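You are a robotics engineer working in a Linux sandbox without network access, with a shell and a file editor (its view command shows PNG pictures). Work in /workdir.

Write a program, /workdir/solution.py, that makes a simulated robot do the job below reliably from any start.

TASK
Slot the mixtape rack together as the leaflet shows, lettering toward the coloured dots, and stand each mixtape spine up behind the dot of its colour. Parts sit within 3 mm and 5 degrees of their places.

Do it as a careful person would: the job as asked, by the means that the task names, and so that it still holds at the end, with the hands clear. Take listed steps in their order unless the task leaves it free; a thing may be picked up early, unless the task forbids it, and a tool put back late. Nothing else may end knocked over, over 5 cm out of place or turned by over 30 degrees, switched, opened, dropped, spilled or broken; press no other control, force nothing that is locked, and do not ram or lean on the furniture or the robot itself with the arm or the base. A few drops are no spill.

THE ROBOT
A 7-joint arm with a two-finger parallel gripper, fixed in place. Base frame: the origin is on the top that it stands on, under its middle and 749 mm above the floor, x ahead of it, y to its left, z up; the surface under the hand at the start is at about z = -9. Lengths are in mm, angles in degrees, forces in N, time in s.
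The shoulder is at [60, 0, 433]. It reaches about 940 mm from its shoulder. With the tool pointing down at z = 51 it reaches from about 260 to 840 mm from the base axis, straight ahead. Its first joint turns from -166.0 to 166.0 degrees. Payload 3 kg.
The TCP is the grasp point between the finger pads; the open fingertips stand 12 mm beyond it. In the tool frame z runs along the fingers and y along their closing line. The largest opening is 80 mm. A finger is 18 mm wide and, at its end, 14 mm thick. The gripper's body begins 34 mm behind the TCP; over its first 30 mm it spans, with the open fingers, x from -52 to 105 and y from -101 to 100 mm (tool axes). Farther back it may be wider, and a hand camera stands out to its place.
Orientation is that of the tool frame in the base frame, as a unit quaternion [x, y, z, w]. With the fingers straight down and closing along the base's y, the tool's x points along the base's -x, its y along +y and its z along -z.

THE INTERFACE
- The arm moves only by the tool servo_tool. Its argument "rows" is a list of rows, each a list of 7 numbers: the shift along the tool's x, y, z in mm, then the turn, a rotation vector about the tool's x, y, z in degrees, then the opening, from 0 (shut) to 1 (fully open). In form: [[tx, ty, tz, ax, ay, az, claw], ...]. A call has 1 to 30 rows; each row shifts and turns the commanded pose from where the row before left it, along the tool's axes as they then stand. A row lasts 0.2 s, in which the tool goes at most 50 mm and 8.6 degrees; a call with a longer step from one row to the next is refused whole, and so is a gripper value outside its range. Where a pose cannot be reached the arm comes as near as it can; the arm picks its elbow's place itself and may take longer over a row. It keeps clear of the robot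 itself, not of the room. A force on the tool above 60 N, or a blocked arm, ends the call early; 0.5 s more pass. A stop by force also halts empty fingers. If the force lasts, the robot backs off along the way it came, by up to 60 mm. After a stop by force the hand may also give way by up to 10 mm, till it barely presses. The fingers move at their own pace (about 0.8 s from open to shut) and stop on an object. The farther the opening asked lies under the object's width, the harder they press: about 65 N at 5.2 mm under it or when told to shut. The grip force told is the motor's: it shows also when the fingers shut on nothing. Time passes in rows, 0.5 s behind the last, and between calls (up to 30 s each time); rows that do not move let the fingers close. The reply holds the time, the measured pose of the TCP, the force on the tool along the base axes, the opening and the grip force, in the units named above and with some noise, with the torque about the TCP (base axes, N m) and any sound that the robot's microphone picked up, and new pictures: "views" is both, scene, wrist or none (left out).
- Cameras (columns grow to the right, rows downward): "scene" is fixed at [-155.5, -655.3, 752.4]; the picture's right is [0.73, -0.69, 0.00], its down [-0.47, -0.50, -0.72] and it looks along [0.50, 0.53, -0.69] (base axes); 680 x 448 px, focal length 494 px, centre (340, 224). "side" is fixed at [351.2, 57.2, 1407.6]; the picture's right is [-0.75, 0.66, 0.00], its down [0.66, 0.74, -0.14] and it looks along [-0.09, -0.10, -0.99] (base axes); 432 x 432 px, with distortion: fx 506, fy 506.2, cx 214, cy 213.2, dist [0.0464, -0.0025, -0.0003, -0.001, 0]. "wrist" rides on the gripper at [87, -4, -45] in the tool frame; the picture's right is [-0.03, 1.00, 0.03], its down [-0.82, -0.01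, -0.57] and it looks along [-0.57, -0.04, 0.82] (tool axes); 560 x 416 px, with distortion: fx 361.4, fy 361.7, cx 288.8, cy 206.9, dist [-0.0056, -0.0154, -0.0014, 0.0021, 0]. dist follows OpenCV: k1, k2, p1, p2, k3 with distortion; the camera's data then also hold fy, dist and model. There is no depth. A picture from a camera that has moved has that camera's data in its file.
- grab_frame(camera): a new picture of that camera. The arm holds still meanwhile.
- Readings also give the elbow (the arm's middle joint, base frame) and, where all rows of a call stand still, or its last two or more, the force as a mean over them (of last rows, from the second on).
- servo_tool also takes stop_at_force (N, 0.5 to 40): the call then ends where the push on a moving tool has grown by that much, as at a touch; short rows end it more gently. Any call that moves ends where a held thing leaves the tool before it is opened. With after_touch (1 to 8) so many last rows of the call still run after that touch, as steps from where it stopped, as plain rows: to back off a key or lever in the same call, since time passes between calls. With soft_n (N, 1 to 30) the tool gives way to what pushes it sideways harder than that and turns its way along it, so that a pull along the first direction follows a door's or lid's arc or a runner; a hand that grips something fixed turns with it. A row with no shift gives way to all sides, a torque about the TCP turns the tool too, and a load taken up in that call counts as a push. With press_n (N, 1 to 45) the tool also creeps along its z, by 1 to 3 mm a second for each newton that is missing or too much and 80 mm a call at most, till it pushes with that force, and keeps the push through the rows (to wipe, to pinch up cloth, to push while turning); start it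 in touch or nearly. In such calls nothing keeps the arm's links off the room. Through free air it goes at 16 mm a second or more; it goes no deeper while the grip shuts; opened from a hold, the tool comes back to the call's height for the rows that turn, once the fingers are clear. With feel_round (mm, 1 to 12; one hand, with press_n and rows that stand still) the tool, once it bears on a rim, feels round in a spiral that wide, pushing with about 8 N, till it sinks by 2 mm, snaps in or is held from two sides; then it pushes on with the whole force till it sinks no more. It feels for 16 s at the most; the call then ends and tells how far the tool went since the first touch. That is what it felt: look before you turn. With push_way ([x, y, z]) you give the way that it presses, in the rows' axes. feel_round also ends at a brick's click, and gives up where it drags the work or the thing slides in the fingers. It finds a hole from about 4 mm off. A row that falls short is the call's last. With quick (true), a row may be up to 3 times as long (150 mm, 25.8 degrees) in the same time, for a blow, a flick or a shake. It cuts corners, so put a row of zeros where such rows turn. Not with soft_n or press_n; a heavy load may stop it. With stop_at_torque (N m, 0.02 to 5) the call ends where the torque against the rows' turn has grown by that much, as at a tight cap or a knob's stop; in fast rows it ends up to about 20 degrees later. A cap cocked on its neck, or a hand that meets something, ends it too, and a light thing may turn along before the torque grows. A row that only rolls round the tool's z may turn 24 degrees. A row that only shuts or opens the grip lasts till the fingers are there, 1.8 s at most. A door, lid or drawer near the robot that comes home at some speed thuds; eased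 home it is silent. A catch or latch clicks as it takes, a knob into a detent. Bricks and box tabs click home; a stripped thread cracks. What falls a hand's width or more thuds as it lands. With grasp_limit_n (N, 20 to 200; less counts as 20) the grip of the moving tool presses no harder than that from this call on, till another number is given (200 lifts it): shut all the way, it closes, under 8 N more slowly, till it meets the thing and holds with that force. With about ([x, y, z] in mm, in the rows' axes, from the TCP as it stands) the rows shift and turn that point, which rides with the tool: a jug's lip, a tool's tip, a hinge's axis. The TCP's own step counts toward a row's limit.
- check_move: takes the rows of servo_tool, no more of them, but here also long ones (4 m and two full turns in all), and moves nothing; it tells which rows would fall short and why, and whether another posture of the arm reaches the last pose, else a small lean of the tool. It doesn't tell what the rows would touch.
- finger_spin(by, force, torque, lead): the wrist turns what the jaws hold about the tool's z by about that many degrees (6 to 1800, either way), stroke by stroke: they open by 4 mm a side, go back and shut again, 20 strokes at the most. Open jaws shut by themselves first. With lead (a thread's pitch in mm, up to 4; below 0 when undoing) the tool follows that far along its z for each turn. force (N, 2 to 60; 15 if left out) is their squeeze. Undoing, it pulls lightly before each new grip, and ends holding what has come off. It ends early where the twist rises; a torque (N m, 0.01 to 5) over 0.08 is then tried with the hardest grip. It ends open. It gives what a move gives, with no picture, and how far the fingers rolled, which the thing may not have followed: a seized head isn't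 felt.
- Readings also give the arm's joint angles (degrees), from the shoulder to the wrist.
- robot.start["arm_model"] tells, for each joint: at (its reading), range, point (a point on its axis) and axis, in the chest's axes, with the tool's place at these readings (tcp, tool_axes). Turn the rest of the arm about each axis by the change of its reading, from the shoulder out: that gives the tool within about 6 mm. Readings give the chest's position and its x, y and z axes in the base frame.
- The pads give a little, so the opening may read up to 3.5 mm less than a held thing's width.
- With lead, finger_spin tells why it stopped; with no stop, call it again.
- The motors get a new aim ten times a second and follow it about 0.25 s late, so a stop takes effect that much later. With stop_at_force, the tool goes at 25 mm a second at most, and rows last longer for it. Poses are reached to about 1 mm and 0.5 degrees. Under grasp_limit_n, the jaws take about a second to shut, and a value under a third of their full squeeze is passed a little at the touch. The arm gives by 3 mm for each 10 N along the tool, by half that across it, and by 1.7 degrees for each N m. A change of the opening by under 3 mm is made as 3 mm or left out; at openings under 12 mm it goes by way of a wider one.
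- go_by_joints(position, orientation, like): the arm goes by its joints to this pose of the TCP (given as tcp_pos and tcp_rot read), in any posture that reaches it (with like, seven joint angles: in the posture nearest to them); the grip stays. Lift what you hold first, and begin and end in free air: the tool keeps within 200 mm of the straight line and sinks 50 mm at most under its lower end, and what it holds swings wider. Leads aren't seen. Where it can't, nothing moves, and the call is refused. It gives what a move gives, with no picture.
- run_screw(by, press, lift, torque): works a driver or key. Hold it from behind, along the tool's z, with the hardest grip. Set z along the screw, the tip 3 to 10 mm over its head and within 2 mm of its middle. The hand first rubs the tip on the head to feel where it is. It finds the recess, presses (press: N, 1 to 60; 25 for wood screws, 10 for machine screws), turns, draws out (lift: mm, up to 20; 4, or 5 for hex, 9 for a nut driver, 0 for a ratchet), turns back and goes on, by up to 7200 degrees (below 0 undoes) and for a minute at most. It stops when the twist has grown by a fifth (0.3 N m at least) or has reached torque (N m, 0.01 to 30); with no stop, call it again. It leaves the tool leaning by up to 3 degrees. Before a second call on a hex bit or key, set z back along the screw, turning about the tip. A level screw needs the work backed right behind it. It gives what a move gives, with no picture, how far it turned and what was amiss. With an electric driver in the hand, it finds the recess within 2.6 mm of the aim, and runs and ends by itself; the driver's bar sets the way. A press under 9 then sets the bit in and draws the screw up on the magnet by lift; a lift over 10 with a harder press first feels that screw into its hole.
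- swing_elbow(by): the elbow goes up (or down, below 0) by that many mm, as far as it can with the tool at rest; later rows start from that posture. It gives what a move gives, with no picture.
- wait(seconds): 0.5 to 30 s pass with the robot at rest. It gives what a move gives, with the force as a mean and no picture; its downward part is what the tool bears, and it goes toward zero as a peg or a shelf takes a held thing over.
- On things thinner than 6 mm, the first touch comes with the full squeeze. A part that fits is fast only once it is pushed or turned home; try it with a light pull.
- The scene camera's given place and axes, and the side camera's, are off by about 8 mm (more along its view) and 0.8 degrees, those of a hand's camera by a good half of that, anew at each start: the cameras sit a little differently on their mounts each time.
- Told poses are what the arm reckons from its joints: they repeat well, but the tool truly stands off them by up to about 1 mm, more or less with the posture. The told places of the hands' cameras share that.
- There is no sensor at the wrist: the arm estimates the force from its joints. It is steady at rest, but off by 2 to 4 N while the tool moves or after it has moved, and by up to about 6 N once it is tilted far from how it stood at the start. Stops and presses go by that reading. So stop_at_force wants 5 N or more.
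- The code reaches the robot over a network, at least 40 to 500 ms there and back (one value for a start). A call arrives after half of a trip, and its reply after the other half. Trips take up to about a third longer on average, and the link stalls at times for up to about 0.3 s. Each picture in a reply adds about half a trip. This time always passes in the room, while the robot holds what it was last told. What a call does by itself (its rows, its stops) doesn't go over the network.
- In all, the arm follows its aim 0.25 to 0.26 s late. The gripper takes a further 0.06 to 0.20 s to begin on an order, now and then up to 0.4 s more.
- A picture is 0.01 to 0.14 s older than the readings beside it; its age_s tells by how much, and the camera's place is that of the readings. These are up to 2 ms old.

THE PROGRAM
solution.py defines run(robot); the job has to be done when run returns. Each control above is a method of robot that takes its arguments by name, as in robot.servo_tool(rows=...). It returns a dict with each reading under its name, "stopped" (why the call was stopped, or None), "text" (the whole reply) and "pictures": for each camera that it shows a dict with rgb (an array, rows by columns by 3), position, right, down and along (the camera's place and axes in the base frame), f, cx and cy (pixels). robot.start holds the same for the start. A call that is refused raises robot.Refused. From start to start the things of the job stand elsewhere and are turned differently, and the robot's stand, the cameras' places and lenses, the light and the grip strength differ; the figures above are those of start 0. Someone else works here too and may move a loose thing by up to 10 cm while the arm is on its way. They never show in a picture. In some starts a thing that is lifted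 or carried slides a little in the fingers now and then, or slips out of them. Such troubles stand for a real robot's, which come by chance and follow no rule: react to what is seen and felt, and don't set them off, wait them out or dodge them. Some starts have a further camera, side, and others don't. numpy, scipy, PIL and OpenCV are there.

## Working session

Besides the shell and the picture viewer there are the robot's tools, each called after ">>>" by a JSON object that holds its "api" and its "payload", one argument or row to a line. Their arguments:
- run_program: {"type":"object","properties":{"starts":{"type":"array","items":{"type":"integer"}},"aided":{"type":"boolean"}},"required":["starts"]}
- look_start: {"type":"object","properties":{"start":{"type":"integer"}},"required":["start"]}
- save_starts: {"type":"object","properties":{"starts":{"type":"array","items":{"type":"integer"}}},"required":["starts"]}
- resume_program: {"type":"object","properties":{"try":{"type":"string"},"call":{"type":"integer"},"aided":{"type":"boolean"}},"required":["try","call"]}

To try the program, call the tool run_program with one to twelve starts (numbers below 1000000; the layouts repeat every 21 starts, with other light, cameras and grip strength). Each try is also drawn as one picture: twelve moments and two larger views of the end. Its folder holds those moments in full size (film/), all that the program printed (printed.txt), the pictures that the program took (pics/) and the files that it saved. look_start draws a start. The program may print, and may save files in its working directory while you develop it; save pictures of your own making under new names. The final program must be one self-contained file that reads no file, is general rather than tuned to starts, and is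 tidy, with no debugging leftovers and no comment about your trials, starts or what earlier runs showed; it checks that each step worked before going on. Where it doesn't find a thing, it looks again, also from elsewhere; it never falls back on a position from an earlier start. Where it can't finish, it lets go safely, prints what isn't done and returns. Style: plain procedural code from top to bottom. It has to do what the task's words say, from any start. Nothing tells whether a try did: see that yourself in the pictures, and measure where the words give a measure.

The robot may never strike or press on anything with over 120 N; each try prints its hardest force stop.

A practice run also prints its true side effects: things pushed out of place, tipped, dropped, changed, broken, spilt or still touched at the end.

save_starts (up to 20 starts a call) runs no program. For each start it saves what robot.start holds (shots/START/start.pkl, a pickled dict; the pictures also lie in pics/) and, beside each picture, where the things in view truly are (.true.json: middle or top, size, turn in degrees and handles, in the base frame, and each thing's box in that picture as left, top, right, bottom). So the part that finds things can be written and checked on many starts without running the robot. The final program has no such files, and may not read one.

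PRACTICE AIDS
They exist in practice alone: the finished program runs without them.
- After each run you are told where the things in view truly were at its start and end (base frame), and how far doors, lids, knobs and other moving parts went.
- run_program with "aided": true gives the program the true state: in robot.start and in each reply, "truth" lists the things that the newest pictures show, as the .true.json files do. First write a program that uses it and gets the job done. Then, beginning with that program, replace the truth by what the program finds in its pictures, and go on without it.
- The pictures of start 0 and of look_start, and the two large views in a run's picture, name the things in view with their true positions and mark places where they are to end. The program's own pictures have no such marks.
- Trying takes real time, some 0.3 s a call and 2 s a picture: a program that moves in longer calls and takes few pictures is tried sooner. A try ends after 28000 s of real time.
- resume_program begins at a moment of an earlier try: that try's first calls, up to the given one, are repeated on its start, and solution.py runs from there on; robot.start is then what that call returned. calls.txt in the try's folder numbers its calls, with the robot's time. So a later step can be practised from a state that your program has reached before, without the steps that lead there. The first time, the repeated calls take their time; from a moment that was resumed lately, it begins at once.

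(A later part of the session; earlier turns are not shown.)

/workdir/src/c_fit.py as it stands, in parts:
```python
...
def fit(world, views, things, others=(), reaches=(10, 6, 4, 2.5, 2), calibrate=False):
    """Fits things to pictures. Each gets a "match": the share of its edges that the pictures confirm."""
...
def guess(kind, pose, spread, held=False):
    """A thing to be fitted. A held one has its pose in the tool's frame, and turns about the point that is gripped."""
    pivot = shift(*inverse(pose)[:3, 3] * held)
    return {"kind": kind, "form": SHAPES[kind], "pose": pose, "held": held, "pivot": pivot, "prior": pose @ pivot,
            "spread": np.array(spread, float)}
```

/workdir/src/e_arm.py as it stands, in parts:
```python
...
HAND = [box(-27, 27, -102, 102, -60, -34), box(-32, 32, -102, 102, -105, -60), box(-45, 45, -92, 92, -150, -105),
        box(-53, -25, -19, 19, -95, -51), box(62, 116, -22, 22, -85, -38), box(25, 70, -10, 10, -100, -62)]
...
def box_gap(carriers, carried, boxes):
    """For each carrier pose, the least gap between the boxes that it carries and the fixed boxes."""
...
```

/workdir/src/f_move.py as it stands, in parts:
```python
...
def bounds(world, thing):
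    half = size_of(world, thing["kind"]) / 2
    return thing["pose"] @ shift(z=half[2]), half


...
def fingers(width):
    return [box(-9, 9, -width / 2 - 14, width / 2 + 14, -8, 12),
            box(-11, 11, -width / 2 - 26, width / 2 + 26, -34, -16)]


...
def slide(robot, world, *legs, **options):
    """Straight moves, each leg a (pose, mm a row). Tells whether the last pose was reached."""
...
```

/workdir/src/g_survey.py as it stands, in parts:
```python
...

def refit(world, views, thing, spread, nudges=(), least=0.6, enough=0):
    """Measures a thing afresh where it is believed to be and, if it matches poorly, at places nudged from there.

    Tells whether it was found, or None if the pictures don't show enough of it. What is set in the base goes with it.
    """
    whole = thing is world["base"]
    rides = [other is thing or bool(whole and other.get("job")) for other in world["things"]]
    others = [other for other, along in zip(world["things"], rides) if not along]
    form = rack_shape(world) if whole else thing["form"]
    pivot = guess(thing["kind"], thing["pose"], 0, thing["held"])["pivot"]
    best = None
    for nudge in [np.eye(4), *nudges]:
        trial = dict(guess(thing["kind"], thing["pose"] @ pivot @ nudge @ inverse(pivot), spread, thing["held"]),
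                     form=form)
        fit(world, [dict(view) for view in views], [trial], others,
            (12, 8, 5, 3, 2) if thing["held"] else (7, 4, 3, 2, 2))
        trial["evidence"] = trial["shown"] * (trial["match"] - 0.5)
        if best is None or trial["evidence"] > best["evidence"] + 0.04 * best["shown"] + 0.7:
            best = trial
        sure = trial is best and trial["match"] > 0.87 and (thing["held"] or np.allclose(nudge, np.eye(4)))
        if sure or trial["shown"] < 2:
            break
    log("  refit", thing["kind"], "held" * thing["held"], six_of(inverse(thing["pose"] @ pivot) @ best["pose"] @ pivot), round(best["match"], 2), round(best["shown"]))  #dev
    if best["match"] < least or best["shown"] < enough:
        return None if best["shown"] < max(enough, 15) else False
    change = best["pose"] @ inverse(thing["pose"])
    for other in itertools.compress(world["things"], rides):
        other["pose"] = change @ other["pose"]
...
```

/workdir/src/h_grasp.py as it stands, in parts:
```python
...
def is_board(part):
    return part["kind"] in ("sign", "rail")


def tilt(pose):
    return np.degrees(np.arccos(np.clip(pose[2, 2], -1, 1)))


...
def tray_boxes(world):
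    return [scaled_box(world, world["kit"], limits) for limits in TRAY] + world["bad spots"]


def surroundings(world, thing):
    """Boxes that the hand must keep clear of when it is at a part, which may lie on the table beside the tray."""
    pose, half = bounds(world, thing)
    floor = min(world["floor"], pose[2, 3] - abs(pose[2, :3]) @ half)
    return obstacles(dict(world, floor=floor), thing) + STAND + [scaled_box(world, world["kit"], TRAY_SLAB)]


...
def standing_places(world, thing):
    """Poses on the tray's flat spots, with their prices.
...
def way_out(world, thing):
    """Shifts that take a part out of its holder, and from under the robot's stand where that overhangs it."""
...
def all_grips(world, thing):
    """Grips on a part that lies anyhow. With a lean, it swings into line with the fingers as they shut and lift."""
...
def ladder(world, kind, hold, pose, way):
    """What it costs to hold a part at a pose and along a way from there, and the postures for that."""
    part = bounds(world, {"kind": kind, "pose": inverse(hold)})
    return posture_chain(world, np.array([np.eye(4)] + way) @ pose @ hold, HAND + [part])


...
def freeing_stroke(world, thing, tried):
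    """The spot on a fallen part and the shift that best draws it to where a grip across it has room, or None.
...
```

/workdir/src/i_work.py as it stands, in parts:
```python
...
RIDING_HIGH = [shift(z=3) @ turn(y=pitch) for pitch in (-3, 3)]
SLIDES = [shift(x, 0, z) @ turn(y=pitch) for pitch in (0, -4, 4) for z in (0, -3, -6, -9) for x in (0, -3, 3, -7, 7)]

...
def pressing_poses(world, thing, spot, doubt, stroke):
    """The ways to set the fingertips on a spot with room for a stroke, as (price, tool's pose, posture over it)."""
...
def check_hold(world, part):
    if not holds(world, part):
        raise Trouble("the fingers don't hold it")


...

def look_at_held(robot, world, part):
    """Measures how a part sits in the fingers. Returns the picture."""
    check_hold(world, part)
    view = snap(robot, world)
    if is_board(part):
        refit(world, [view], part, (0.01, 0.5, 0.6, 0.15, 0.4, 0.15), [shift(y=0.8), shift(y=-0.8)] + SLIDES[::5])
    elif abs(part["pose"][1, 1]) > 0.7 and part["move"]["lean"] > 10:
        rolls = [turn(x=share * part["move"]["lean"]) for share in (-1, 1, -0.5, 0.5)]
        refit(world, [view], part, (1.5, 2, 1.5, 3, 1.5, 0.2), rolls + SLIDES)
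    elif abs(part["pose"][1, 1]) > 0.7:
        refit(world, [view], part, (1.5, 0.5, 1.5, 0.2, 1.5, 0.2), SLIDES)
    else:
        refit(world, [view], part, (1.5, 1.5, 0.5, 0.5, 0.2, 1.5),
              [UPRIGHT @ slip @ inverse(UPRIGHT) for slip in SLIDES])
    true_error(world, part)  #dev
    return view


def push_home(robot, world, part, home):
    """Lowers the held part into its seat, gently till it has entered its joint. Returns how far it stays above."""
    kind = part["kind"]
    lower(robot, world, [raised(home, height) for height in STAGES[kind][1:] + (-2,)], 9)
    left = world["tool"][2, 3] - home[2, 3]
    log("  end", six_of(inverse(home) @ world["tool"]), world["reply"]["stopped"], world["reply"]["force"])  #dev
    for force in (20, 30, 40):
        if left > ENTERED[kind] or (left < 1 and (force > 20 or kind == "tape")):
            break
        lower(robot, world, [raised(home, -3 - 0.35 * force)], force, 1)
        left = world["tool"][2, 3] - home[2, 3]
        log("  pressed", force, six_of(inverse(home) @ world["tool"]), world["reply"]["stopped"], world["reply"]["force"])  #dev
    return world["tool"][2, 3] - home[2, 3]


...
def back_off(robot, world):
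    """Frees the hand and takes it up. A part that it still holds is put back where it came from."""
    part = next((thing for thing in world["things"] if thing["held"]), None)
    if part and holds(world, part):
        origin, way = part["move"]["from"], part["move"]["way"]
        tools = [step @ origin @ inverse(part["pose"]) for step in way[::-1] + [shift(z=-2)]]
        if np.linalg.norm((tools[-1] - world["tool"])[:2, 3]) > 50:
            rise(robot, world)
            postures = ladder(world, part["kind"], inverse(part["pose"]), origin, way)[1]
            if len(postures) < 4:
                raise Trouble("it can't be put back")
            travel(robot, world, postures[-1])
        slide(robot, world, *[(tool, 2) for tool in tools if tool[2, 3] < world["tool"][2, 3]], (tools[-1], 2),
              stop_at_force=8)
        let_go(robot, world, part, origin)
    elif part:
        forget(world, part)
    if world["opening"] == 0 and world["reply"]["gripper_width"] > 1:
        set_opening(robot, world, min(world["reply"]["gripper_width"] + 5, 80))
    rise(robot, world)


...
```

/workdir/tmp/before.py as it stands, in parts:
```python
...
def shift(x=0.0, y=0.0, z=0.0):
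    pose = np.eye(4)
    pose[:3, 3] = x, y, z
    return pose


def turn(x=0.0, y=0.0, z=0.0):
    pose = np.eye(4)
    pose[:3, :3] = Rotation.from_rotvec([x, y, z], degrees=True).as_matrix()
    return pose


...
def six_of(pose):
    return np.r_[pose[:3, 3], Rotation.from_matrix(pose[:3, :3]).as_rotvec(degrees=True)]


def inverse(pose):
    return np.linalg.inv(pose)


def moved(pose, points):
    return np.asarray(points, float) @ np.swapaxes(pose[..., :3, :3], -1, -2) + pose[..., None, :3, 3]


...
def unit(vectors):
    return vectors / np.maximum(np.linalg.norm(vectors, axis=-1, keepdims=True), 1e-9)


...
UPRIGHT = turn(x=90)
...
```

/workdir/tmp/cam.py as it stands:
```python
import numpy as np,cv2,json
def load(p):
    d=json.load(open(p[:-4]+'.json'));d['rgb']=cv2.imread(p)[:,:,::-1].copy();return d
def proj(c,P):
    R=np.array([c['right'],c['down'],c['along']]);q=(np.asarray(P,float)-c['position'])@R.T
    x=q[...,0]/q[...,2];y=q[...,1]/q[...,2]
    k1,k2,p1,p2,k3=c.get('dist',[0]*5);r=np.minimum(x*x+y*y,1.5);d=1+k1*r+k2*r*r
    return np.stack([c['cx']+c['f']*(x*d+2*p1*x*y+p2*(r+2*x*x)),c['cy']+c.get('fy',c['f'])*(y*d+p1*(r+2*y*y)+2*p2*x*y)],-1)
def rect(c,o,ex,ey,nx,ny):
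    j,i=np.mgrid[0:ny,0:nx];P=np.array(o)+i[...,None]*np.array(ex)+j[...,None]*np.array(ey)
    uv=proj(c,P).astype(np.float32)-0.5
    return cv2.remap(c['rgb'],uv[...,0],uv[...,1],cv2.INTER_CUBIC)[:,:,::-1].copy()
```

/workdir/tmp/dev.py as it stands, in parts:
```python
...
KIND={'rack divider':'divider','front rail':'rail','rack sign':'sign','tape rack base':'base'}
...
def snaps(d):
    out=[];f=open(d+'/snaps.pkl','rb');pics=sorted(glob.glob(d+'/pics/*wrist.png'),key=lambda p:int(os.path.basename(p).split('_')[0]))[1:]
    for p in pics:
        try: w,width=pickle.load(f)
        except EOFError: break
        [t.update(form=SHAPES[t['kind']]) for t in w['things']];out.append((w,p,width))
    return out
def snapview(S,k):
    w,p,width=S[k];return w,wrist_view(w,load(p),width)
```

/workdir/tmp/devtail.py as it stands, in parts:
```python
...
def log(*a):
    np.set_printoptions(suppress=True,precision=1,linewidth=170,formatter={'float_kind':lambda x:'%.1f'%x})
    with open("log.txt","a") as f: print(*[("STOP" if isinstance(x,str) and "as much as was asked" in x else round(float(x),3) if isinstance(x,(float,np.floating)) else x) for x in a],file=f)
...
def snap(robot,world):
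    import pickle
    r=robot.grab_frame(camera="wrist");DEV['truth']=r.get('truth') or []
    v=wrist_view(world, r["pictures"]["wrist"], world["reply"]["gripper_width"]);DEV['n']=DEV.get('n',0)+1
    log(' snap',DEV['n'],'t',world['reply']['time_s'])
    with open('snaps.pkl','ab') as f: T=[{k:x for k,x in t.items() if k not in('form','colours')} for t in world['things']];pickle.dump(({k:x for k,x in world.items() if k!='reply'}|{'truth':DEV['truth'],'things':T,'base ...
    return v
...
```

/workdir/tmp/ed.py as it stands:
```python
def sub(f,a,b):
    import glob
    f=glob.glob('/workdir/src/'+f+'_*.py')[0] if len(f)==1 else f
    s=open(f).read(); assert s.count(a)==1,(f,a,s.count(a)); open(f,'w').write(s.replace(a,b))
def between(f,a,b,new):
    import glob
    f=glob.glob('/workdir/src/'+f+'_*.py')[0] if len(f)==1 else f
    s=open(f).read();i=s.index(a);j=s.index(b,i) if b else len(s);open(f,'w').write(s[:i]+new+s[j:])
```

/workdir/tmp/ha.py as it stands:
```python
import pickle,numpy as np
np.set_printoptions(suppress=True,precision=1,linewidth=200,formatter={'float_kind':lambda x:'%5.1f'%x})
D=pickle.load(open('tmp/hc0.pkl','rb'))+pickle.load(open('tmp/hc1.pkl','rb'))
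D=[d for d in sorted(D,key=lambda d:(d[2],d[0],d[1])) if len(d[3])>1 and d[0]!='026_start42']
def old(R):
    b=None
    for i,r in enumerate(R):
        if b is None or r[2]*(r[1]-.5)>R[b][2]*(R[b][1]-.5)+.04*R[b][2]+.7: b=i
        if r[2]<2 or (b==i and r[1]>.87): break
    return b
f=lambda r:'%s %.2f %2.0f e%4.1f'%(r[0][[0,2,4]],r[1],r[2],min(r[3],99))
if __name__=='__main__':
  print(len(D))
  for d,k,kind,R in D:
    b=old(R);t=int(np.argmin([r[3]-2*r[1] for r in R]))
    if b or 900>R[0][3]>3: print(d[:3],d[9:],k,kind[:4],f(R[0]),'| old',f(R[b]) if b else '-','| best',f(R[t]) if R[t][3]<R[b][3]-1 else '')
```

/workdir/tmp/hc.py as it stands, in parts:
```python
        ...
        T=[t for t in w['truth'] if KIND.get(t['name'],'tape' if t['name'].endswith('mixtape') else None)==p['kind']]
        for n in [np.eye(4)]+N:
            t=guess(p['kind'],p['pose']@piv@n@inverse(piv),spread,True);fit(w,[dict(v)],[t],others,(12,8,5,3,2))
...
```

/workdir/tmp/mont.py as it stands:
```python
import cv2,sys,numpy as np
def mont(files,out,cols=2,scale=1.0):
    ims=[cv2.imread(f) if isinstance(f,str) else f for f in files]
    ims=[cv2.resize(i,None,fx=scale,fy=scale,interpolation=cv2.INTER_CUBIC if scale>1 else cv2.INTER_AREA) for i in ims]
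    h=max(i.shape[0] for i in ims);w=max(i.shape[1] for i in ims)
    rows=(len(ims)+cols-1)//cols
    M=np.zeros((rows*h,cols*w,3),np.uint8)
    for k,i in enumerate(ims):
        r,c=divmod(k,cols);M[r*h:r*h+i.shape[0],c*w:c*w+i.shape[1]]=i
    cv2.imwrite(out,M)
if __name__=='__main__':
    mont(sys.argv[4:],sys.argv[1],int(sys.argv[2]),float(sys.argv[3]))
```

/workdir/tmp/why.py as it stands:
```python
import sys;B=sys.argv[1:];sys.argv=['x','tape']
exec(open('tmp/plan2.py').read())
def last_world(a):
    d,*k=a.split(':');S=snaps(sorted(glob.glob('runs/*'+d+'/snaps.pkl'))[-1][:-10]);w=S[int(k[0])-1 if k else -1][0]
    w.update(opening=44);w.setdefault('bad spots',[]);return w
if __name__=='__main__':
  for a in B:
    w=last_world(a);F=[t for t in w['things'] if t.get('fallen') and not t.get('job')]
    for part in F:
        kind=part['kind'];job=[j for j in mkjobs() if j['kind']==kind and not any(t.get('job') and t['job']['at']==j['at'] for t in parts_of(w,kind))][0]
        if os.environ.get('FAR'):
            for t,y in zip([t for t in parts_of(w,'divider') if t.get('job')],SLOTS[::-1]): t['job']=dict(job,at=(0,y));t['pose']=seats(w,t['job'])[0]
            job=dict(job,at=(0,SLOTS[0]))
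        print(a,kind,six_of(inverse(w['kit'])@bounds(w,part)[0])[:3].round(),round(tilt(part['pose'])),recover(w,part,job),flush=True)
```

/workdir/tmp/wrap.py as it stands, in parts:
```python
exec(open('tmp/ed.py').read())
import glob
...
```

```bash
cd /workdir && cat > tmp/e1.py <<'EOF'
exec(open('tmp/ed.py').read())
sub('g','''        trial["evidence"] = trial["shown"] * (trial["match"] - 0.5)
        if best is None or trial["evidence"] > best["evidence"] + 0.04 * best["shown"] + 0.7:
            best = trial
''','''        if best is None or fits_better(trial, best):
            best = trial
''')
sub('g','''def refit(world''','''def fits_better(trial, best):
    """Whether more of a thing's edges are confirmed. Of a held one, which may be half hidden, fewer must be amiss too."""
    gain = trial["shown"] * (trial["match"] - 0.5) - best["shown"] * (best["match"] - 0.5)
    mended = best["shown"] * (1 - best["match"]) - trial["shown"] * (1 - trial["match"])
    return gain > 0.04 * best["shown"] + 0.7 and (mended > 0.6 or not trial["held"])


def refit(world''')
sub('i','''SLIDES = [shift(x, 0, z) @ turn(y=pitch) for pitch in (0, -4, 4) for z in (0, -3, -6, -9) for x in (0, -3, 3, -7, 7)]''',
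'''SLIDES = [shift(x, 0, z) @ turn(y=pitch) for pitch in (0, -4, 4) for z in range(0, -16, -3) for x in (0, -3, 3, -7, 7)]''')
between('i','def look_at_held','def push_home','''def look_at_held(robot, world, part):
    """Measures how a part sits in the fingers: as at the last look, or slid from its grip. Returns the picture."""
    check_hold(world, part)
    if is_board(part):
        spread, slips = (0.01, 0.5, 0.6, 0.15, 0.4, 0.15), [shift(y=0.8), shift(y=-0.8)] + SLIDES[::5]
    elif abs(part["pose"][1, 1]) > 0.7 and part["move"]["lean"] > 10:
        rolls = [turn(x=share * part["move"]["lean"]) for share in (-1, 1, -0.5, 0.5)]
        spread, slips = (1.5, 2, 1.5, 3, 1.5, 0.2), rolls + SLIDES
    elif abs(part["pose"][1, 1]) > 0.7:
        spread, slips = (1.5, 0.5, 1.5, 0.2, 1.5, 0.2), SLIDES
    else:
        spread, slips = (1.5, 1.5, 0.5, 0.5, 0.2, 1.5), [UPRIGHT @ slip @ inverse(UPRIGHT) for slip in SLIDES]
    pivot = guess(part["kind"], part["pose"], 0, True)["pivot"]
    as_gripped = inverse(part["move"]["hold"] @ part["pose"] @ pivot) @ pivot
    view = snap(robot, world)
    refit(world, [view], part, spread, [as_gripped @ slip for slip in slips])
    true_error(world, part)  #dev
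    return view


''')
sub('i','way[::-1] + [shift(z=-2)]','way[::-1] + [shift(z=-6)]')
EOF
python3 tmp/e1.py; cat > tmp/hr.py <<'EOF'
exec(open('tmp/dev.py').read())
from ha import D
np.set_printoptions(suppress=True,precision=1,linewidth=200,formatter={'float_kind':lambda x:'%5.1f'%x})
true_error=lambda *a:None;check_hold=lambda *a:None
C={};E=[(d,k,kind,R) for d,k,kind,R in D]+[('037_start122',k,'tape',None) for k in (59,60,61)]
from ha import old
for d,k,kind,R in sorted(E,key=lambda e:e[:2])[int(sys.argv[1])::2]:
    if d not in C: C={d:snaps('runs/'+d)}
    w,v=snapview(C[d],k-1);p=next(t for t in w['things'] if t['held']);p['move'].setdefault('lean',0);snap=lambda *a:v
    b=p['pose'];piv=guess(kind,b,0,True)['pivot'];look_at_held(None,w,p)
    T=[t for t in w['truth'] if KIND.get(t['name'],'tape' if t['name'].endswith('mixtape') else None)==kind]
    P=w['tool']@bounds(w,p)[0];e=min([np.linalg.norm(P[:3,3]-x['centre']) for x in T]+[99]);s=six_of(inverse(b@piv)@p['pose']@piv)
    o=R[old(R)] if R else (np.zeros(6),0,0,99)
    if np.linalg.norm(s-o[0])>1 or 3.5<e<99: print(d,k,kind,s[[0,2,4]],round(e,1),'old',o[0][[0,2,4]],round(min(o[3],99),1))
EOF
export OMP_NUM_THREADS=1 OPENBLAS_NUM_THREADS=1; (timeout 560 python3 tmp/hr.py 0 & timeout 560 python3 tmp/hr.py 1; wait) 2>&1 | sort
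```

```text
026_start43 12 divider [ -0.2  -1.1   1.5] 5.1 old [ -0.2  -1.1   1.5] 5.1
026_start43 96 tape [ -8.0   0.1   0.9] 17.2 old [ -7.6   1.6   2.0] 17.3
026_start51 50 tape [  0.0   0.0  -0.0] 0.6 old [  0.1  -6.1   0.0] 5.8
026_start59 60 tape [  0.0   0.0  -0.0] 1.2 old [ -1.8   0.4  -0.8] 1.1
026_start62 33 sign [  0.0   0.0  -0.0] 1.1 old [ -0.0  -9.0   0.0] 9.6
029_start74 77 tape [  0.0   0.0   0.0] 2.3 old [ -0.2   0.3  -0.0] 1.0
029_start74 87 tape [ -3.2  -4.0  -2.2] 4.6 old [  0.3   0.7  -0.0] 1.0
031_start72 144 tape [  0.1  -0.6  -0.4] 6.1 old [ -0.3   1.3  -4.1] 6.8
031_start72 98 tape [ -0.0   0.0  -0.1] 1.3 old [ -0.1  -7.7  -0.7] 6.7
031_start78 84 tape [ -0.0  -0.0   0.2] 0.8 old [  1.2  -4.5   2.3] 5.4
031_start84 25 divider [ -0.3   0.6   1.4] 1.0 old [ -0.5  -1.9   0.2] 2.6
031_start85 134 tape [  0.2  -0.1   0.3] 0.6 old [  1.0  -0.6   1.1] 1.0
031_start86 12 divider [ -0.1   0.1   0.1] 1.2 old [ -0.1  -1.9   1.4] 1.3
031_start86 69 rail [ -0.4  -8.5   3.9] 2.9 old [ -0.0  -0.2  -0.1] 0.6
033_start99 52 tape [  7.8  -3.0  -4.4] 11.0 old [  0.0  -3.8  -4.1] 5.5
034_start104 51 sign [  0.0  -9.0   4.2] 9.8 old [ -0.0  -0.1  -0.0] 0.9
034_start105 206 tape [  0.2  -0.0  -0.1] 1.3 old [ -0.9  -3.1  -1.0] 2.7
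034_start105 44 divider [ -1.6  -7.7   3.9] 4.2 old [ -1.6  -7.7   3.9] 4.2
034_start106 54 sign [  0.9 -12.0  -4.2] 5.7 old [  0.0  -6.3  -4.1] 10.7
034_start106 55 sign [  1.7   6.6   3.8] 18.6 old [ -0.0   0.1   0.1] 11.0
034_start112 66 rail [ -1.0   0.2  -3.5] 2.1 old [ -0.0   0.2  -4.0] 1.2
035_start104 43 divider [ -1.8   1.0  -0.7] 19.9 old [ -1.8   1.0  -0.7] 19.9
035_start104 59 sign [ -0.1  -2.7   4.2] 3.5 old [ -0.0  -0.1   3.9] 2.5
035_start105 138 tape [ -0.2  -0.0   0.0] 0.9 old [ -1.2  -0.4  -4.0] 1.1
035_start108 127 tape [ -0.1  -6.5  -0.6] 2.3 old [  2.6  -7.3   0.6] 1.1
035_start108 215 tape [ -0.6   3.3  -1.1] 26.7 old [ -7.4   5.5  -2.3] 32.2
035_start113 317 tape [ 10.7   2.0  -0.0] 29.3 old [ 10.7   1.9   0.1] 29.2
035_start116 19 divider [ -1.6 -17.3   0.6] 0.8 old [ -1.6 -14.4   2.8] 3.4
035_start116 255 tape [  4.5   2.1  -0.3] 1.2 old [  5.4   1.8   0.6] 0.9
036_start117 18 divider [  0.4  -0.3  -1.2] 0.4 old [  0.6  -1.7  -0.9] 1.7
036_start117 26 divider [ -0.1   0.2   0.7] 0.8 old [ -0.4  -1.2   0.3] 2.1
037_start121 57 tape [  1.5 -13.4   0.6] 99 old [  1.2 -10.5   0.5] 99
037_start122 58 tape [ -0.6   1.2  -2.1] 99 old [  3.1  -9.2  10.3] 99
037_start122 59 tape [ -6.1   7.6 -10.7] 99 old [  0.0   0.0   0.0] 99
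037_start122 59 tape [ -6.1   7.6 -10.7] 99 old [ -2.8  -0.2  -0.1] 99
037_start122 61 tape [ -3.3   8.2 -11.2] 99 old [  0.0   0.0   0.0] 99
037_start122 61 tape [ -3.3   8.2 -11.2] 99 old [ -0.5  -0.6   0.6] 99
037_start122 63 tape [ -3.4   8.6 -11.8] 99 old [ -0.1  -0.7   0.7] 99
037_start122 65 tape [ -4.0   8.5 -12.1] 99 old [ -0.0  -0.8   1.2] 99
037_start122 67 tape [ -5.2   9.0 -13.7] 99 old [ -7.1  -0.4   0.1] 99
037_start125 46 tape [ -2.0  -2.0   1.8] 99 old [ -0.2   0.1  -0.3] 99
037_start125 78 tape [  0.2  -8.7   0.2] 99 old [ -0.8  -8.1  -0.6] 99
037_start129 29 sign [ -0.0   0.0   0.0] 99 old [ -0.0  -6.0   0.0] 99
```

```bash
cd /workdir && sed -i "s|for n in \[np.eye(4)\]+N:|for n in [np.eye(4)]+[inverse(p['move']['hold']@p['pose']@piv)@piv@x for x in N]:|" tmp/hc.py && export OMP_NUM_THREADS=1 OPENBLAS_NUM_THREADS=1; (timeout 1500 python3 tmp/hc.py 0 & timeout 1500 python3 tmp/hc.py 1; wait) 2>&1 | tail
cat > tmp/hb.py <<'EOF'
from ha import *
for d,k,kind,R in D:
    ev=[r[2]*(r[1]-.5) for r in R];db=[r[2]*(1-r[1]) for r in R]
    ok=[i for i in range(1,len(R)) if ev[i]>ev[0]+.04*R[0][2]+.7 and db[i]<db[0]-.6 and R[i][1]>.6]
    if ok and R[0][1]<=.87:
        b=max(ok,key=lambda i:ev[i]-db[i])
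        if np.linalg.norm(R[b][0]-R[0][0])>2: print(d[:3],d[9:],k,kind[:4],f(R[0]),'|',f(R[b]),'gain %.1f mended %.1f'%(ev[b]-ev[0],db[0]-db[b]),'FALSE' if R[b][3]>R[0][3]+1.5 else 'true' if R[b][3]<R[0][3]-1.5 else '')
EOF
cd tmp && cd .. && PYTHONPATH=tmp python3 tmp/hb.py
```

```text
done 146
done 204
026 61 19 divi [  0.4   1.3  -0.7] 0.83 34 e 1.3 | [  0.0  -0.8  -1.2] 0.98 35 e 1.3 gain 5.5 mended 5.1 
031 84 25 divi [  0.1  -2.2  -1.4] 0.82 36 e 2.5 | [ -0.4  -0.9   0.5] 0.95 36 e 1.8 gain 4.8 mended 4.8 
031 88 15 divi [  0.1   0.2  -0.9] 0.82 51 e 1.0 | [ -0.2  -1.8  -1.4] 0.95 55 e 1.3 gain 8.4 mended 6.5 
033 96 12 divi [  0.0  -0.1  -0.1] 0.79 46 e 0.6 | [  0.3  -1.7  -2.1] 0.85 47 e 1.8 gain 2.9 mended 2.6 
034 105 15 divi [  0.0  -2.2   1.7] 0.65 47 e 9.6 | [ -0.3 -11.1  -0.3] 0.99 52 e 1.3 gain 18.3 mended 15.6 true
034 105 44 divi [  0.7  -2.8   5.9] 0.61 48 e 8.6 | [ -1.5 -12.4   1.4] 0.97 49 e 0.4 gain 17.5 mended 17.4 true
035 112 40 divi [ -2.0  -0.9   1.2] 0.74 34 e 2.5 | [  3.2  -1.9  -1.1] 1.00 23 e 4.1 gain 3.3 mended 8.9 FALSE
035 116 19 divi [ -0.9   0.7   1.6] 0.55 42 e18.6 | [ -1.6 -18.0   0.2] 0.92 43 e 0.6 gain 16.1 mended 15.4 true
036 117 18 divi [ -0.2  -2.5   2.2] 0.85 49 e 3.3 | [  0.6  -1.6  -0.9] 0.99 48 e 1.6 gain 6.5 mended 6.7 true
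036 117 26 divi [  0.4  -1.0  -1.9] 0.86 48 e 2.7 | [ -0.5  -2.4   0.1] 0.99 48 e 3.2 gain 6.2 mended 6.3 
031 86 69 rail [ -0.0  -0.2  -0.1] 0.85 20 e 0.6 | [ -0.4  -8.5   3.9] 0.92 20 e 2.9 gain 1.5 mended 1.4 FALSE
034 112 66 rail [  0.0   0.0  -0.2] 0.80 19 e 1.7 | [ -1.0   0.2  -3.5] 0.95 17 e 2.1 gain 2.1 mended 2.8 
037 126 36 rail [ -0.0  -0.2  -0.1] 0.84 15 e99.0 | [  0.7  -6.3   0.0] 0.98 16 e99.0 gain 2.2 mended 2.1 
029 70 64 sign [ -0.0  -0.1  -0.0] 0.33  4 e 5.5 | [  0.5  -5.7  -0.3] 0.91  5 e 0.4 gain 2.6 mended 2.4 true
034 104 51 sign [ -0.0  -0.1  -0.0] 0.86 33 e 0.9 | [  0.0  -9.0   4.2] 0.90 34 e 9.8 gain 2.1 mended 1.2 FALSE
034 106 54 sign [ -0.0  -0.1  -0.1] 0.73 21 e17.7 | [  0.9 -11.6   3.8] 0.94 22 e 7.8 gain 4.9 mended 4.4 true
034 106 55 sign [ -0.0  -0.2  -0.1] 0.78 25 e10.9 | [  1.1  -2.4  -0.1] 0.98 25 e 8.6 gain 5.2 mended 5.0 true
035 104 59 sign [  0.0   0.1  -0.0] 0.84 33 e 0.7 | [ -0.1  -5.5   4.3] 0.91 34 e 5.6 gain 3.1 mended 2.2 FALSE
026 43 96 tape [  0.0   1.7  -0.8] 0.82 13 e 8.2 | [  3.9   0.5  -2.9] 0.91 16 e 3.4 gain 2.5 mended 0.9 true
026 43 116 tape [ -0.4  -8.2  -2.1] 0.71 20 e 3.9 | [ -1.1 -13.7  -1.0] 0.97 21 e 2.2 gain 5.5 mended 5.2 true
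029 74 87 tape [  0.3   0.7  -0.0] 0.77 16 e 1.0 | [ -3.2  -4.0  -2.2] 0.86 16 e 4.6 gain 1.3 mended 1.3 FALSE
031 85 126 tape [  0.2   0.6  -0.1] 0.87 25 e 1.1 | [ -1.3  -1.1  -1.3] 0.95 25 e 1.0 gain 2.3 mended 2.2 
033 99 52 tape [  0.1   1.0   1.1] 0.83 11 e 0.6 | [  7.8  -3.0  -4.4] 0.93 16 e11.0 gain 3.4 mended 0.8 FALSE
035 105 95 tape [  5.0   2.3  -1.2] 0.83 10 e14.7 | [ -6.6   3.2   0.9] 1.00 12 e 2.1 gain 2.5 mended 1.7 true
035 108 127 tape [  1.4  -4.6   0.1] 0.61 17 e 3.6 | [  2.4  -7.3   0.4] 0.96 17 e 1.0 gain 6.1 mended 5.7 true
035 108 215 tape [ -3.9   3.4  -0.5] 0.50 12 e30.3 | [ -0.6   3.3  -1.1] 0.66 12 e26.7 gain 2.0 mended 1.7 true
035 113 317 tape [  1.8   2.1   0.1] 0.83 10 e20.3 | [ 10.6   0.8   0.9] 1.00  9 e28.7 gain 1.3 mended 1.8 FALSE
035 116 255 tape [  3.1  -0.5  -0.5] 0.79 22 e 3.4 | [  4.7   1.6  -1.2] 0.94 22 e 0.5 gain 3.2 mended 3.5 true
035 116 261 tape [  0.6   0.1  -0.9] 0.66 23 e14.0 | [  0.8 -13.1  -0.4] 0.98 25 e 1.2 gain 8.4 mended 7.4 true
037 121 56 tape [  1.1  -2.1  -0.0] 0.56 17 e99.0 | [  1.3 -16.8  -1.2] 1.00 13 e99.0 gain 5.8 mended 7.3 
037 121 57 tape [  0.4  -2.3   0.1] 0.79 14 e99.0 | [  1.5 -13.4   0.6] 1.00 13 e99.0 gain 2.3 mended 2.8 
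037 122 58 tape [ -0.1  -0.3   0.4] 0.81  7 e99.0 | [ -0.6   1.2  -2.1] 0.97  7 e99.0 gain 1.2 mended 1.1 
037 122 59 tape [ -2.8  -0.2  -0.1] 0.72 20 e99.0 | [ -6.3   7.3 -11.3] 0.99 15 e99.0 gain 2.9 mended 5.4 
037 122 61 tape [ -0.5  -0.6   0.6] 0.71 20 e99.0 | [ -3.9   8.1 -12.1] 0.99 16 e99.0 gain 3.4 mended 5.7 
037 122 63 tape [  0.1  -0.7   1.0] 0.62 20 e99.0 | [ -3.1   8.4 -11.7] 0.97 16 e99.0 gain 5.0 mended 7.2 
037 122 65 tape [ -0.0  -0.8   1.2] 0.68 20 e99.0 | [ -5.1   9.7 -15.2] 1.00 16 e99.0 gain 4.3 mended 6.3 
037 122 67 tape [ -1.0  -1.2   1.2] 0.60 14 e99.0 | [ -5.6  10.4 -15.9] 1.00 16 e99.0 gain 6.5 mended 5.6 
037 125 46 tape [ -0.2   0.1  -0.3] 0.80 25 e99.0 | [ -2.0  -2.0   1.8] 0.88 25 e99.0 gain 2.1 mended 2.1 
037 125 66 tape [  0.2  -0.0  -0.5] 0.74 16 e99.0 | [  0.4  -1.1  -4.1] 0.89 23 e99.0 gain 5.2 mended 1.5 
037 125 78 tape [ -1.4  -1.9   2.0] 0.54 29 e99.0 | [  0.2  -9.6  -0.3] 0.91 25 e99.0 gain 9.4 mended 11.0 
```

```bash
cd /workdir && cat > tmp/e1.py <<'EOF'
exec(open('tmp/ed.py').read())
between('g','def fits_better','def refit(world','''def evidence(thing):
    return thing["shown"] * (thing["match"] - 0.5)


def has_slid(unmoved, slid):
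    """Whether a held part, which may be half hidden, fits clearly better where it would be after a slide."""
    mended = unmoved["shown"] * (1 - unmoved["match"]) - slid["shown"] * (1 - slid["match"])
    return mended > 0.6 and slid["match"] > unmoved["match"] + 0.12


''')
between('g','    best = None\n    for nudge','    log("  refit"','''    first = best = None
    for nudge in [np.eye(4), *nudges]:
        trial = dict(guess(thing["kind"], thing["pose"] @ pivot @ nudge @ inverse(pivot), spread, thing["held"]),
                     form=form)
        fit(world, [dict(view) for view in views], [trial], others,
            (12, 8, 5, 3, 2) if thing["held"] else (7, 4, 3, 2, 2))
        if first is None:
            first = best = trial
        elif evidence(trial) > evidence(best) + 0.04 * best["shown"] + 0.7:
            best = trial if not thing["held"] or has_slid(first, trial) else best
        if first["match"] > 0.87 or trial["shown"] < 2 or (thing["held"] and best["match"] > 0.95):
            break
''')
EOF
python3 tmp/e1.py; sed -n '/^def refit/,/^def find_rack/p' src/g_survey.py; export OMP_NUM_THREADS=1 OPENBLAS_NUM_THREADS=1; sed -i 's/if np.linalg.norm(s-o\[0\])>1 or 3.5<e<99/if np.linalg.norm(s)>2.5 or 3.5<e<99/' tmp/hr.py; (timeout 560 python3 tmp/hr.py 0 & timeout 560 python3 tmp/hr.py 1; wait) 2>&1 | sort | sed 's/old.*//'
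```

```text
def refit(world, views, thing, spread, nudges=(), least=0.6, enough=0):
    """Measures a thing afresh where it is believed to be and, if it matches poorly, at places nudged from there.

    Tells whether it was found, or None if the pictures don't show enough of it. What is set in the base goes with it.
    """
    whole = thing is world["base"]
    rides = [other is thing or bool(whole and other.get("job")) for other in world["things"]]
    others = [other for other, along in zip(world["things"], rides) if not along]
    form = rack_shape(world) if whole else thing["form"]
    pivot = guess(thing["kind"], thing["pose"], 0, thing["held"])["pivot"]
    first = best = None
    for nudge in [np.eye(4), *nudges]:
        trial = dict(guess(thing["kind"], thing["pose"] @ pivot @ nudge @ inverse(pivot), spread, thing["held"]),
                     form=form)
        fit(world, [dict(view) for view in views], [trial], others,
            (12, 8, 5, 3, 2) if thing["held"] else (7, 4, 3, 2, 2))
        if first is None:
            first = best = trial
        elif evidence(trial) > evidence(best) + 0.04 * best["shown"] + 0.7:
            best = trial if not thing["held"] or has_slid(first, trial) else best
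        if first["match"] > 0.87 or trial["shown"] < 2 or (thing["held"] and best["match"] > 0.95):
            break
    log("  refit", thing["kind"], "held" * thing["held"], six_of(inverse(thing["pose"] @ pivot) @ best["pose"] @ pivot), round(best["match"], 2), round(best["shown"]))  #dev
    if best["match"] < least or best["shown"] < enough:
        return None if best["shown"] < max(enough, 15) else False
    change = best["pose"] @ inverse(thing["pose"])
    for other in itertools.compress(world["things"], rides):
        other["pose"] = change @ other["pose"]
    return True


def find_rack(world, views):
026_start43 116 tape [ -0.4 -12.5  -0.6] 1.2 
026_start43 12 divider [ -0.2  -1.1   1.5] 5.1 
026_start43 13 divider [  0.3   1.3  -7.1] 3.2 
026_start43 59 tape [  0.6  -0.2  -2.7] 1.1 
026_start43 96 tape [  0.0   1.7  -0.8] 8.2 
026_start44 113 tape [ -1.1  -6.8  -0.4] 0.8 
026_start48 102 tape [ -0.4  -8.3  -0.3] 0.8 
026_start52 23 divider [  0.5  -1.5  -2.8] 3.4 
026_start52 24 divider [ -0.3   1.8   2.4] 0.7 
029_start54 20 divider [ -1.0  -8.2   2.2] 2.1 
029_start54 21 divider [ -0.1  -2.4  -1.5] 0.6 
029_start54 71 tape [  0.5   0.4  -2.8] 1.5 
029_start70 113 tape [ -1.0  -4.3   0.0] 0.7 
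029_start70 136 tape [ -0.0  -2.2  -2.1] 1.2 
029_start70 50 divider [  3.5  -1.9   1.8] 1.2 
029_start70 64 sign [  0.5  -3.4  -0.5] 2.1 
029_start74 28 divider [ -0.1  -5.5   0.4] 1.1 
031_start72 144 tape [  0.1  -0.6  -0.4] 6.1 
031_start86 118 tape [  0.2  -0.3   3.7] 0.5 
033_start91 72 tape [ -0.1  -3.9  -1.8] 1.2 
033_start97 63 tape [  0.5  -5.2   0.2] 1.1 
033_start97 88 tape [  0.1  -3.0   0.1] 0.7 
033_start98 41 tape [  0.5  -5.5   2.7] 0.9 
033_start98 59 tape [ -0.1 -10.4   0.0] 1.5 
034_start105 15 divider [ -0.4 -10.2   0.4] 1.8 
034_start105 44 divider [ -1.6 -11.1   1.9] 1.2 
034_start105 45 divider [  0.0  -3.9  -2.3] 1.0 
034_start106 54 sign [  0.9 -15.0  -4.2] 3.9 
034_start106 55 sign [  1.0  -2.9   3.7] 9.3 
034_start112 66 rail [ -1.0   0.2  -3.5] 2.1 
035_start104 43 divider [ -1.8   1.0  -0.7] 19.9 
035_start105 95 tape [ -6.6   3.2   0.9] 2.1 
035_start108 127 tape [  2.6  -7.3   0.6] 1.1 
035_start108 215 tape [ -0.6   3.3  -1.1] 26.7 
035_start112 40 divider [  6.5  -0.8   1.2] 6.5 
035_start113 317 tape [ 10.7   2.0  -0.0] 29.3 
035_start116 19 divider [ -1.6 -17.3   0.6] 0.8 
035_start116 20 divider [ -0.3  -2.6  -1.7] 0.4 
035_start116 255 tape [  4.5   2.1  -0.3] 1.2 
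035_start116 261 tape [  1.0 -12.7  -0.3] 1.6 
037_start120 41 tape [  0.0  -4.5   2.5] 99 
037_start121 56 tape [  1.1 -16.1  -1.3] 99 
037_start121 57 tape [  1.5 -13.4   0.6] 99 
037_start121 76 tape [ -0.6  -9.3   0.2] 99 
037_start122 58 tape [ -0.6   1.2  -2.1] 99 
037_start122 59 tape [ -6.1   7.6 -10.7] 99 
037_start122 59 tape [ -6.1   7.6 -10.7] 99 
037_start122 61 tape [ -3.9   8.1 -12.1] 99 
037_start122 61 tape [ -3.9   8.1 -12.1] 99 
037_start122 63 tape [ -3.4   8.6 -11.8] 99 
037_start122 65 tape [ -5.1   9.7 -15.2] 99 
037_start122 67 tape [ -5.6  10.4 -15.9] 99 
037_start123 41 tape [ -1.0  -2.8   0.7] 99 
037_start124 43 tape [ -0.0  -5.3   0.8] 99 
037_start125 53 tape [  0.5  -2.8  -0.3] 99 
037_start125 66 tape [  0.4  -1.2  -4.1] 99 
037_start125 78 tape [  0.2  -8.7   0.2] 99 
037_start126 36 rail [  0.7  -6.3   0.0] 99 
```

```bash
cd /workdir && cat tmp/plan2.py | head -60; cat > tmp/t1.py <<'EOF'
import sys;A=sys.argv[1:];sys.argv=['x']
__name__='x'
exec(open('tmp/why.py').read())
for a in A:
  w=last_world(a)
  for t in w['things']:
    if t.get('fallen'):
        pose,half=bounds(w,t);K=inverse(w['kit']);print(a,t['kind'],six_of(K@pose),tilt(t['pose']));tried=[]
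        for _ in range(3):
            p=freeing_stroke(w,t,tried)
            if not p: break
            spot,st=p;tried.append(st);print(' stroke',K[:3,:3]@st)
            for s in (0,-.4,.4,-.8,.8):
                sp=spot+pose[:3,0]*s*half[0];print('  ',moved(K,[sp])[0],len(pressing_poses(w,t,shift(*sp),6,st)),len(pressing_poses(w,t,shift(*sp),6,unit(st)*60)))
EOF
python3 tmp/t1.py start122:80 start122 035_start104
```

```text
import sys;A=sys.argv[1:];sys.argv=sys.argv[:1]
exec(open('tmp/plan.py').read())
def recover(w,part,job):
    out=[]
    for _ in range(8):
        t0=time.time()
        move=move_to_seat(w,part,job)
        if move: out.append(sim_move(w,part,move,seats(w,job)[move['goal']])+' SEAT');break
        places=standing_places(w,part)
        move=best_move(w,part,all_grips(w,part),places,[]) if places else None
        if not move and (st:=(freeing_stroke(w,part,[]) or (0,None))[1]) is not None:
            out.append('DRAG%s'%(st@w['kit'][:3,:2]).round());part['pose']=shift(*st)@part['pose'];continue
        if not move and kind=='tape' and 'DEFER' not in out:
            out.append('DEFER');free=[b for b in BAYS if b!=job['at'][1] and not any(t.get('job') and t['job']['at'][1]==b for t in parts_of(w,'tape'))]
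            for t,b in zip([t for t in parts_of(w,'tape') if t is not part and not t.get('job')],free): t.update(job=job,pose=seats(w,dict(job,at=(0,b)))[0])
            continue
        if not move: out.append('NOGRIP(%d places, %.0fs)'%(len(places),time.time()-t0));break
        pl=places[move['goal']][1];sl=180-tilt(move['from']@move['hold'])
        out.append('[%.0fs span%.0f slant%.0f '%(time.time()-t0,move['span'],sl)+sim_move(w,part,move,pl)+' tilt%.0f at %s]'%(tilt(pl),(inverse(w['kit'])@pl)[:2,3].round()))
    return ' '.join(out)
kind='tape'
if A[0]=='real':
    for w,views in pickle.load(open('tmp/fallen.pkl','rb')):
        w['bad spots']=[];t=w['things'][-1];job=[j for j in mkjobs()[6:] if not any(t.get('job') and t['job']['at']==j['at'] for t in parts_of(w,'tape'))][0]
        print(recover(w,t,job),flush=True)
else:
  kind=A[0]
  for s in map(int,A[1:]):
    w=full_shot(s);jobs=mkjobs();rng=np.random.default_rng(int(os.environ.get('SEED',0))+s)
    for t,b in zip(parts_of(w,'tape'),rng.permutation(9)): t['bay']=BAYS[b]
    n=rng.integers(6,15) if kind=='tape' else rng.integers(4)
    for job in jobs[:n]:
        p=part_for(w,job)
        if p: p.update(job=job,pose=seats(w,job)[0])
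    job=jobs[n];part=part_for(w,job)
    if not part: continue
    L,T,H=size_of(w,kind);home=(inverse(w['kit'])@part['pose'])[:2,3]
    while True:
        x,y=home+rng.normal(0,70,2);z=0 if abs(x)<165 and abs(y)<412 else -9
        part['pose']=w['kit']@shift(x,y,z+T/2)@turn(z=rng.uniform(0,360))@turn(x=90)@shift(z=-H/2)
        if box_gap([np.eye(4)],[bounds(w,part)],tray_boxes(w))[0]<0: part['pose']=raised(part['pose'],10)
        if box_gap([np.eye(4)],[bounds(w,part)],obstacles(dict(w,floor=-99),part))[0]>0: break
    print(s,n,round(x),round(y),part['pose'][:2,3].round(),recover(w,part,job),flush=True)Traceback (most recent call last):
  File "/workdir/tmp/t1.py", line 5, in <module>
    w=last_world(a)
  File "<string>", line 4, in last_world
IndexError: list index out of range
```

```bash
cd /workdir && sed -i 's/^import sys;A=/import sys;AA=/; s/for a in A:/for a in AA:/' tmp/t1.py && python3 tmp/t1.py start122:80 start122 035_start104
```

```text
start122:80 tape [  66.42 -205.87   27.58  -49.12   -0.64   -1.39] 49.09487688958758
 stroke [-159.98    2.72    0.26]
   [  66.21 -185.93   55.48] 0 0
   [  45.48 -185.58   55.08] 0 0
   [  86.95 -186.28   55.89] 0 0
   [  24.74 -185.23   54.67] 3 3
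   [ 107.69 -186.64   56.3 ] 0 0
 stroke [41.99 -0.71 -0.07]
   [  66.21 -185.93   55.48] 0 0
   [  45.48 -185.58   55.08] 0 0
   [  86.95 -186.28   55.89] 1 1
   [  24.74 -185.23   54.67] 0 0
   [ 107.69 -186.64   56.3 ] 0 0
start122 tape [  66.16 -205.56   27.94    0.02   74.18  163.72] 48.72300905741118
 stroke [59.84 -4.43 -0.1 ]
   [  66.2  -185.8    55.98] 0 0
   [  86.94 -185.88   56.01] 1 1
   [  45.45 -185.71   55.94] 0 0
   [ 107.69 -185.97   56.04] 0 0
   [  24.71 -185.62   55.91] 0 0
 stroke [-190.      0.79    0.31]
   [  66.2  -185.8    55.98] 0 0
   [  86.94 -185.88   56.01] 0 0
   [  45.45 -185.71   55.94] 0 0
   [ 107.69 -185.97   56.04] 0 0
   [  24.71 -185.62   55.91] 4 4
 stroke [59.84 -4.43 -0.1 ]
   [  66.2  -185.8    55.98] 0 0
   [  86.94 -185.88   56.01] 1 1
   [  45.45 -185.71   55.94] 0 0
   [ 107.69 -185.97   56.04] 0 0
   [  24.71 -185.62   55.91] 0 0
035_start104 tape [  79.8  -208.29   27.36   -0.61  -79.34 -161.04] 52.36001527836017
 stroke [-190.     -0.84   -0.31]
   [  79.97 -186.55   54.31] 0 0
   [ 100.91 -186.46   54.1 ] 0 0
   [  59.03 -186.64   54.51] 0 0
   [ 121.85 -186.37   53.9 ] 0 0
   [  38.08 -186.74   54.72] 1 1
 stroke [28.    0.12  0.05]
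   [  79.97 -186.55   54.31] 0 0
   [ 100.91 -186.46   54.1 ] 0 0
   [  59.03 -186.64   54.51] 0 0
   [ 121.85 -186.37   53.9 ] 0 0
   [  38.08 -186.74   54.72] 0 0
```

```bash
cd /workdir && cat > tmp/t2.py <<'EOF'
import sys;AA=sys.argv[1:];sys.argv=['x']
__name__='x'
exec(open('tmp/why.py').read())
for a in AA:
  w=last_world(a)
  for t in w['things']:
    if t.get('fallen'):
        K=inverse(w['kit']);boxes=surroundings(w,t);way=way_out(w,t);R=[]
        own=[bounds(w,dict(t,pose=np.eye(4)))]
        for g in all_grips(w,t):
            T=g['from']@g['hold']
            if box_gap([g['hold']],HAND,own)[0]<2: continue
            f=box_gap([T],fingers(g['round']),boxes+tray_boxes(w))[0];tools=np.array([np.eye(4)]+way[:4])@T
            if f<-8: continue
            h=box_gap(tools,HAND,boxes).min();f2=box_gap(tools,fingers(g['round']),boxes).min()
            R.append((min(f+2,h-1,f2+3),f,h,f2,g,T))
        R.sort(key=lambda r:-r[0]);print(a,len(R),len(standing_places(w,t)))
        for m,f,h,f2,g,T in R[:14]:
            c,p=ladder(w,t['kind'],g['hold'],g['from'],way)
            print('  %.1f f%.1f h%.1f f2 %.1f'%(m,f,h,f2),'span',round(g['span']),'round',round(g['round']),'at',(K@T)[:3,3].round(),'z',(K@T)[:3,2].round(2),'x',(K@T)[:3,0].round(2),round(c,1),len(p))
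EOF
python3 tmp/t2.py start122 035_start104
```

```text
start122 282 116
  -0.3 f-2.3 h1.8 f2 -2.3 span 16 round 34 at [  87. -186.   51.] z [-0.71 -0.13 -0.7 ] x [-0.71  0.13  0.69] inf 0
  -1.6 f-3.6 h6.9 f2 -3.6 span 67 round 71 at [  30. -209.   34.] z [ 0.26  0.47 -0.84] x [ 0.97 -0.13  0.23] 0.4 9
  -1.6 f-3.6 h6.9 f2 -3.6 span 67 round 71 at [  30. -209.   34.] z [ 0.26  0.47 -0.84] x [-0.97  0.13 -0.23] 0.4 9
  -1.6 f-3.6 h-0.5 f2 -3.6 span 67 round 71 at [  24. -208.   33.] z [ 0.    0.49 -0.87] x [-1.  0. -0.] 0.2 9
  -1.6 f-3.6 h-0.5 f2 -3.6 span 67 round 71 at [  24. -208.   33.] z [ 0.    0.49 -0.87] x [ 1. -0.  0.] 0.5 9
  -1.9 f-3.6 h-0.9 f2 -3.6 span 67 round 71 at [  26. -210.   35.] z [ 0.5   0.42 -0.75] x [-0.86  0.25 -0.44] 0.6 9
  -1.9 f-3.6 h-0.9 f2 -3.6 span 67 round 71 at [  26. -210.   35.] z [ 0.5   0.42 -0.75] x [ 0.86 -0.25  0.44] 0.6 9
  -2.4 f11.4 h-1.4 f2 11.4 span 16 round 34 at [  97. -186.   50.] z [-0.26 -0.18 -0.95] x [-0.97  0.05  0.25] 0.3 9
  -3.2 f-5.2 h0.0 f2 -5.2 span 16 round 34 at [  83. -186.   51.] z [-0.5  -0.16 -0.85] x [-0.87  0.1   0.49] 0.2 9
  -5.0 f-2.6 h-4.0 f2 -2.6 span 67 round 67 at [  24. -214.   38.] z [ 0.    0.66 -0.75] x [ 1. -0.  0.] 0.4 9
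  -5.0 f-2.6 h-4.0 f2 -2.6 span 67 round 67 at [  24. -214.   38.] z [ 0.    0.66 -0.75] x [-1.  0. -0.] 0.2 9
  -5.7 f-5.2 h-4.7 f2 -5.2 span 16 round 34 at [  83. -186.   51.] z [-0.5  -0.16 -0.85] x [ 0.87 -0.1  -0.49] 0.3 9
  -6.6 f-3.2 h-5.6 f2 -3.2 span 16 round 26 at [  83. -184.   50.] z [-0.5  -0.35 -0.79] x [-0.87  0.2   0.46] 0.4 9
  -6.7 f-2.4 h-5.7 f2 -2.4 span 16 round 26 at [  87. -184.   50.] z [-0.71 -0.28 -0.65] x [-0.71  0.29  0.65] inf 0
035_start104 384 136
  -8.8 f6.9 h-7.8 f2 6.9 span 16 round 34 at [  93. -187.   48.] z [-0.27 -0.24 -0.93] x [-0.96  0.06  0.26] inf 0
  -12.7 f-7.4 h-11.7 f2 -7.4 span 67 round 74 at [ 127. -207.   27.] z [ 0.25  0.42 -0.87] x [-0.97  0.11 -0.22] 8.4 9
  -12.8 f-7.3 h-11.8 f2 -7.3 span 67 round 67 at [ 127. -213.   33.] z [ 0.25  0.59 -0.77] x [-0.97  0.15 -0.2 ] 9.2 9
  -12.9 f-0.7 h-11.9 f2 -0.7 span 67 round 72 at [ 127. -211.   33.] z [ 0.25  0.42 -0.87] x [-0.97  0.11 -0.22] 8.5 9
  -13.0 f-1.2 h-12.0 f2 -1.2 span 67 round 67 at [ 128. -217.   39.] z [ 0.25  0.59 -0.77] x [-0.97  0.15 -0.2 ] 9.6 9
  -14.0 f-5.2 h-13.0 f2 -5.2 span 16 round 34 at [  80. -187.   46.] z [-0.01 -0.25 -0.97] x [-1.   -0.    0.01] 8.4 9
  -14.3 f-5.4 h-13.3 f2 -0.4 span 67 round 67 at [  36. -218.   40.] z [-0.51  0.53 -0.68] x [-0.86 -0.31  0.4 ] inf 0
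  -14.3 f25.7 h-13.3 f2 25.7 span 16 round 34 at [ 117. -187.   46.] z [-0.01 -0.25 -0.97] x [-1.   -0.    0.01] 10.5 9
  -14.4 f-2.6 h-13.4 f2 -0.4 span 67 round 67 at [  32. -218.   40.] z [-0.27  0.59 -0.76] x [ 0.96  0.16 -0.21] 9.2 9
  -14.4 f-2.6 h-13.4 f2 -0.4 span 67 round 67 at [  32. -218.   40.] z [-0.27  0.59 -0.76] x [-0.96 -0.16  0.21] 9.2 9
  -14.4 f22.3 h-13.4 f2 22.3 span 16 round 26 at [ 117. -187.   45.] z [-0.01 -0.46 -0.89] x [-1.   -0.    0.01] 10.3 9
  -15.1 f-6.6 h-14.1 f2 -3.2 span 67 round 72 at [  36. -212.   35.] z [ 0.7   0.31 -0.64] x [ 0.71 -0.3   0.63] 0.3 9
  -15.4 f12.5 h-14.4 f2 12.5 span 16 round 34 at [ 104. -187.   48.] z [ 0.25 -0.24 -0.94] x [-0.97 -0.07 -0.24] 12.2 8
  -17.1 f7.2 h-16.1 f2 7.1 span 16 round 26 at [  93. -186.   47.] z [-0.27 -0.45 -0.85] x [-0.96  0.12  0.24] 10.1 9
```

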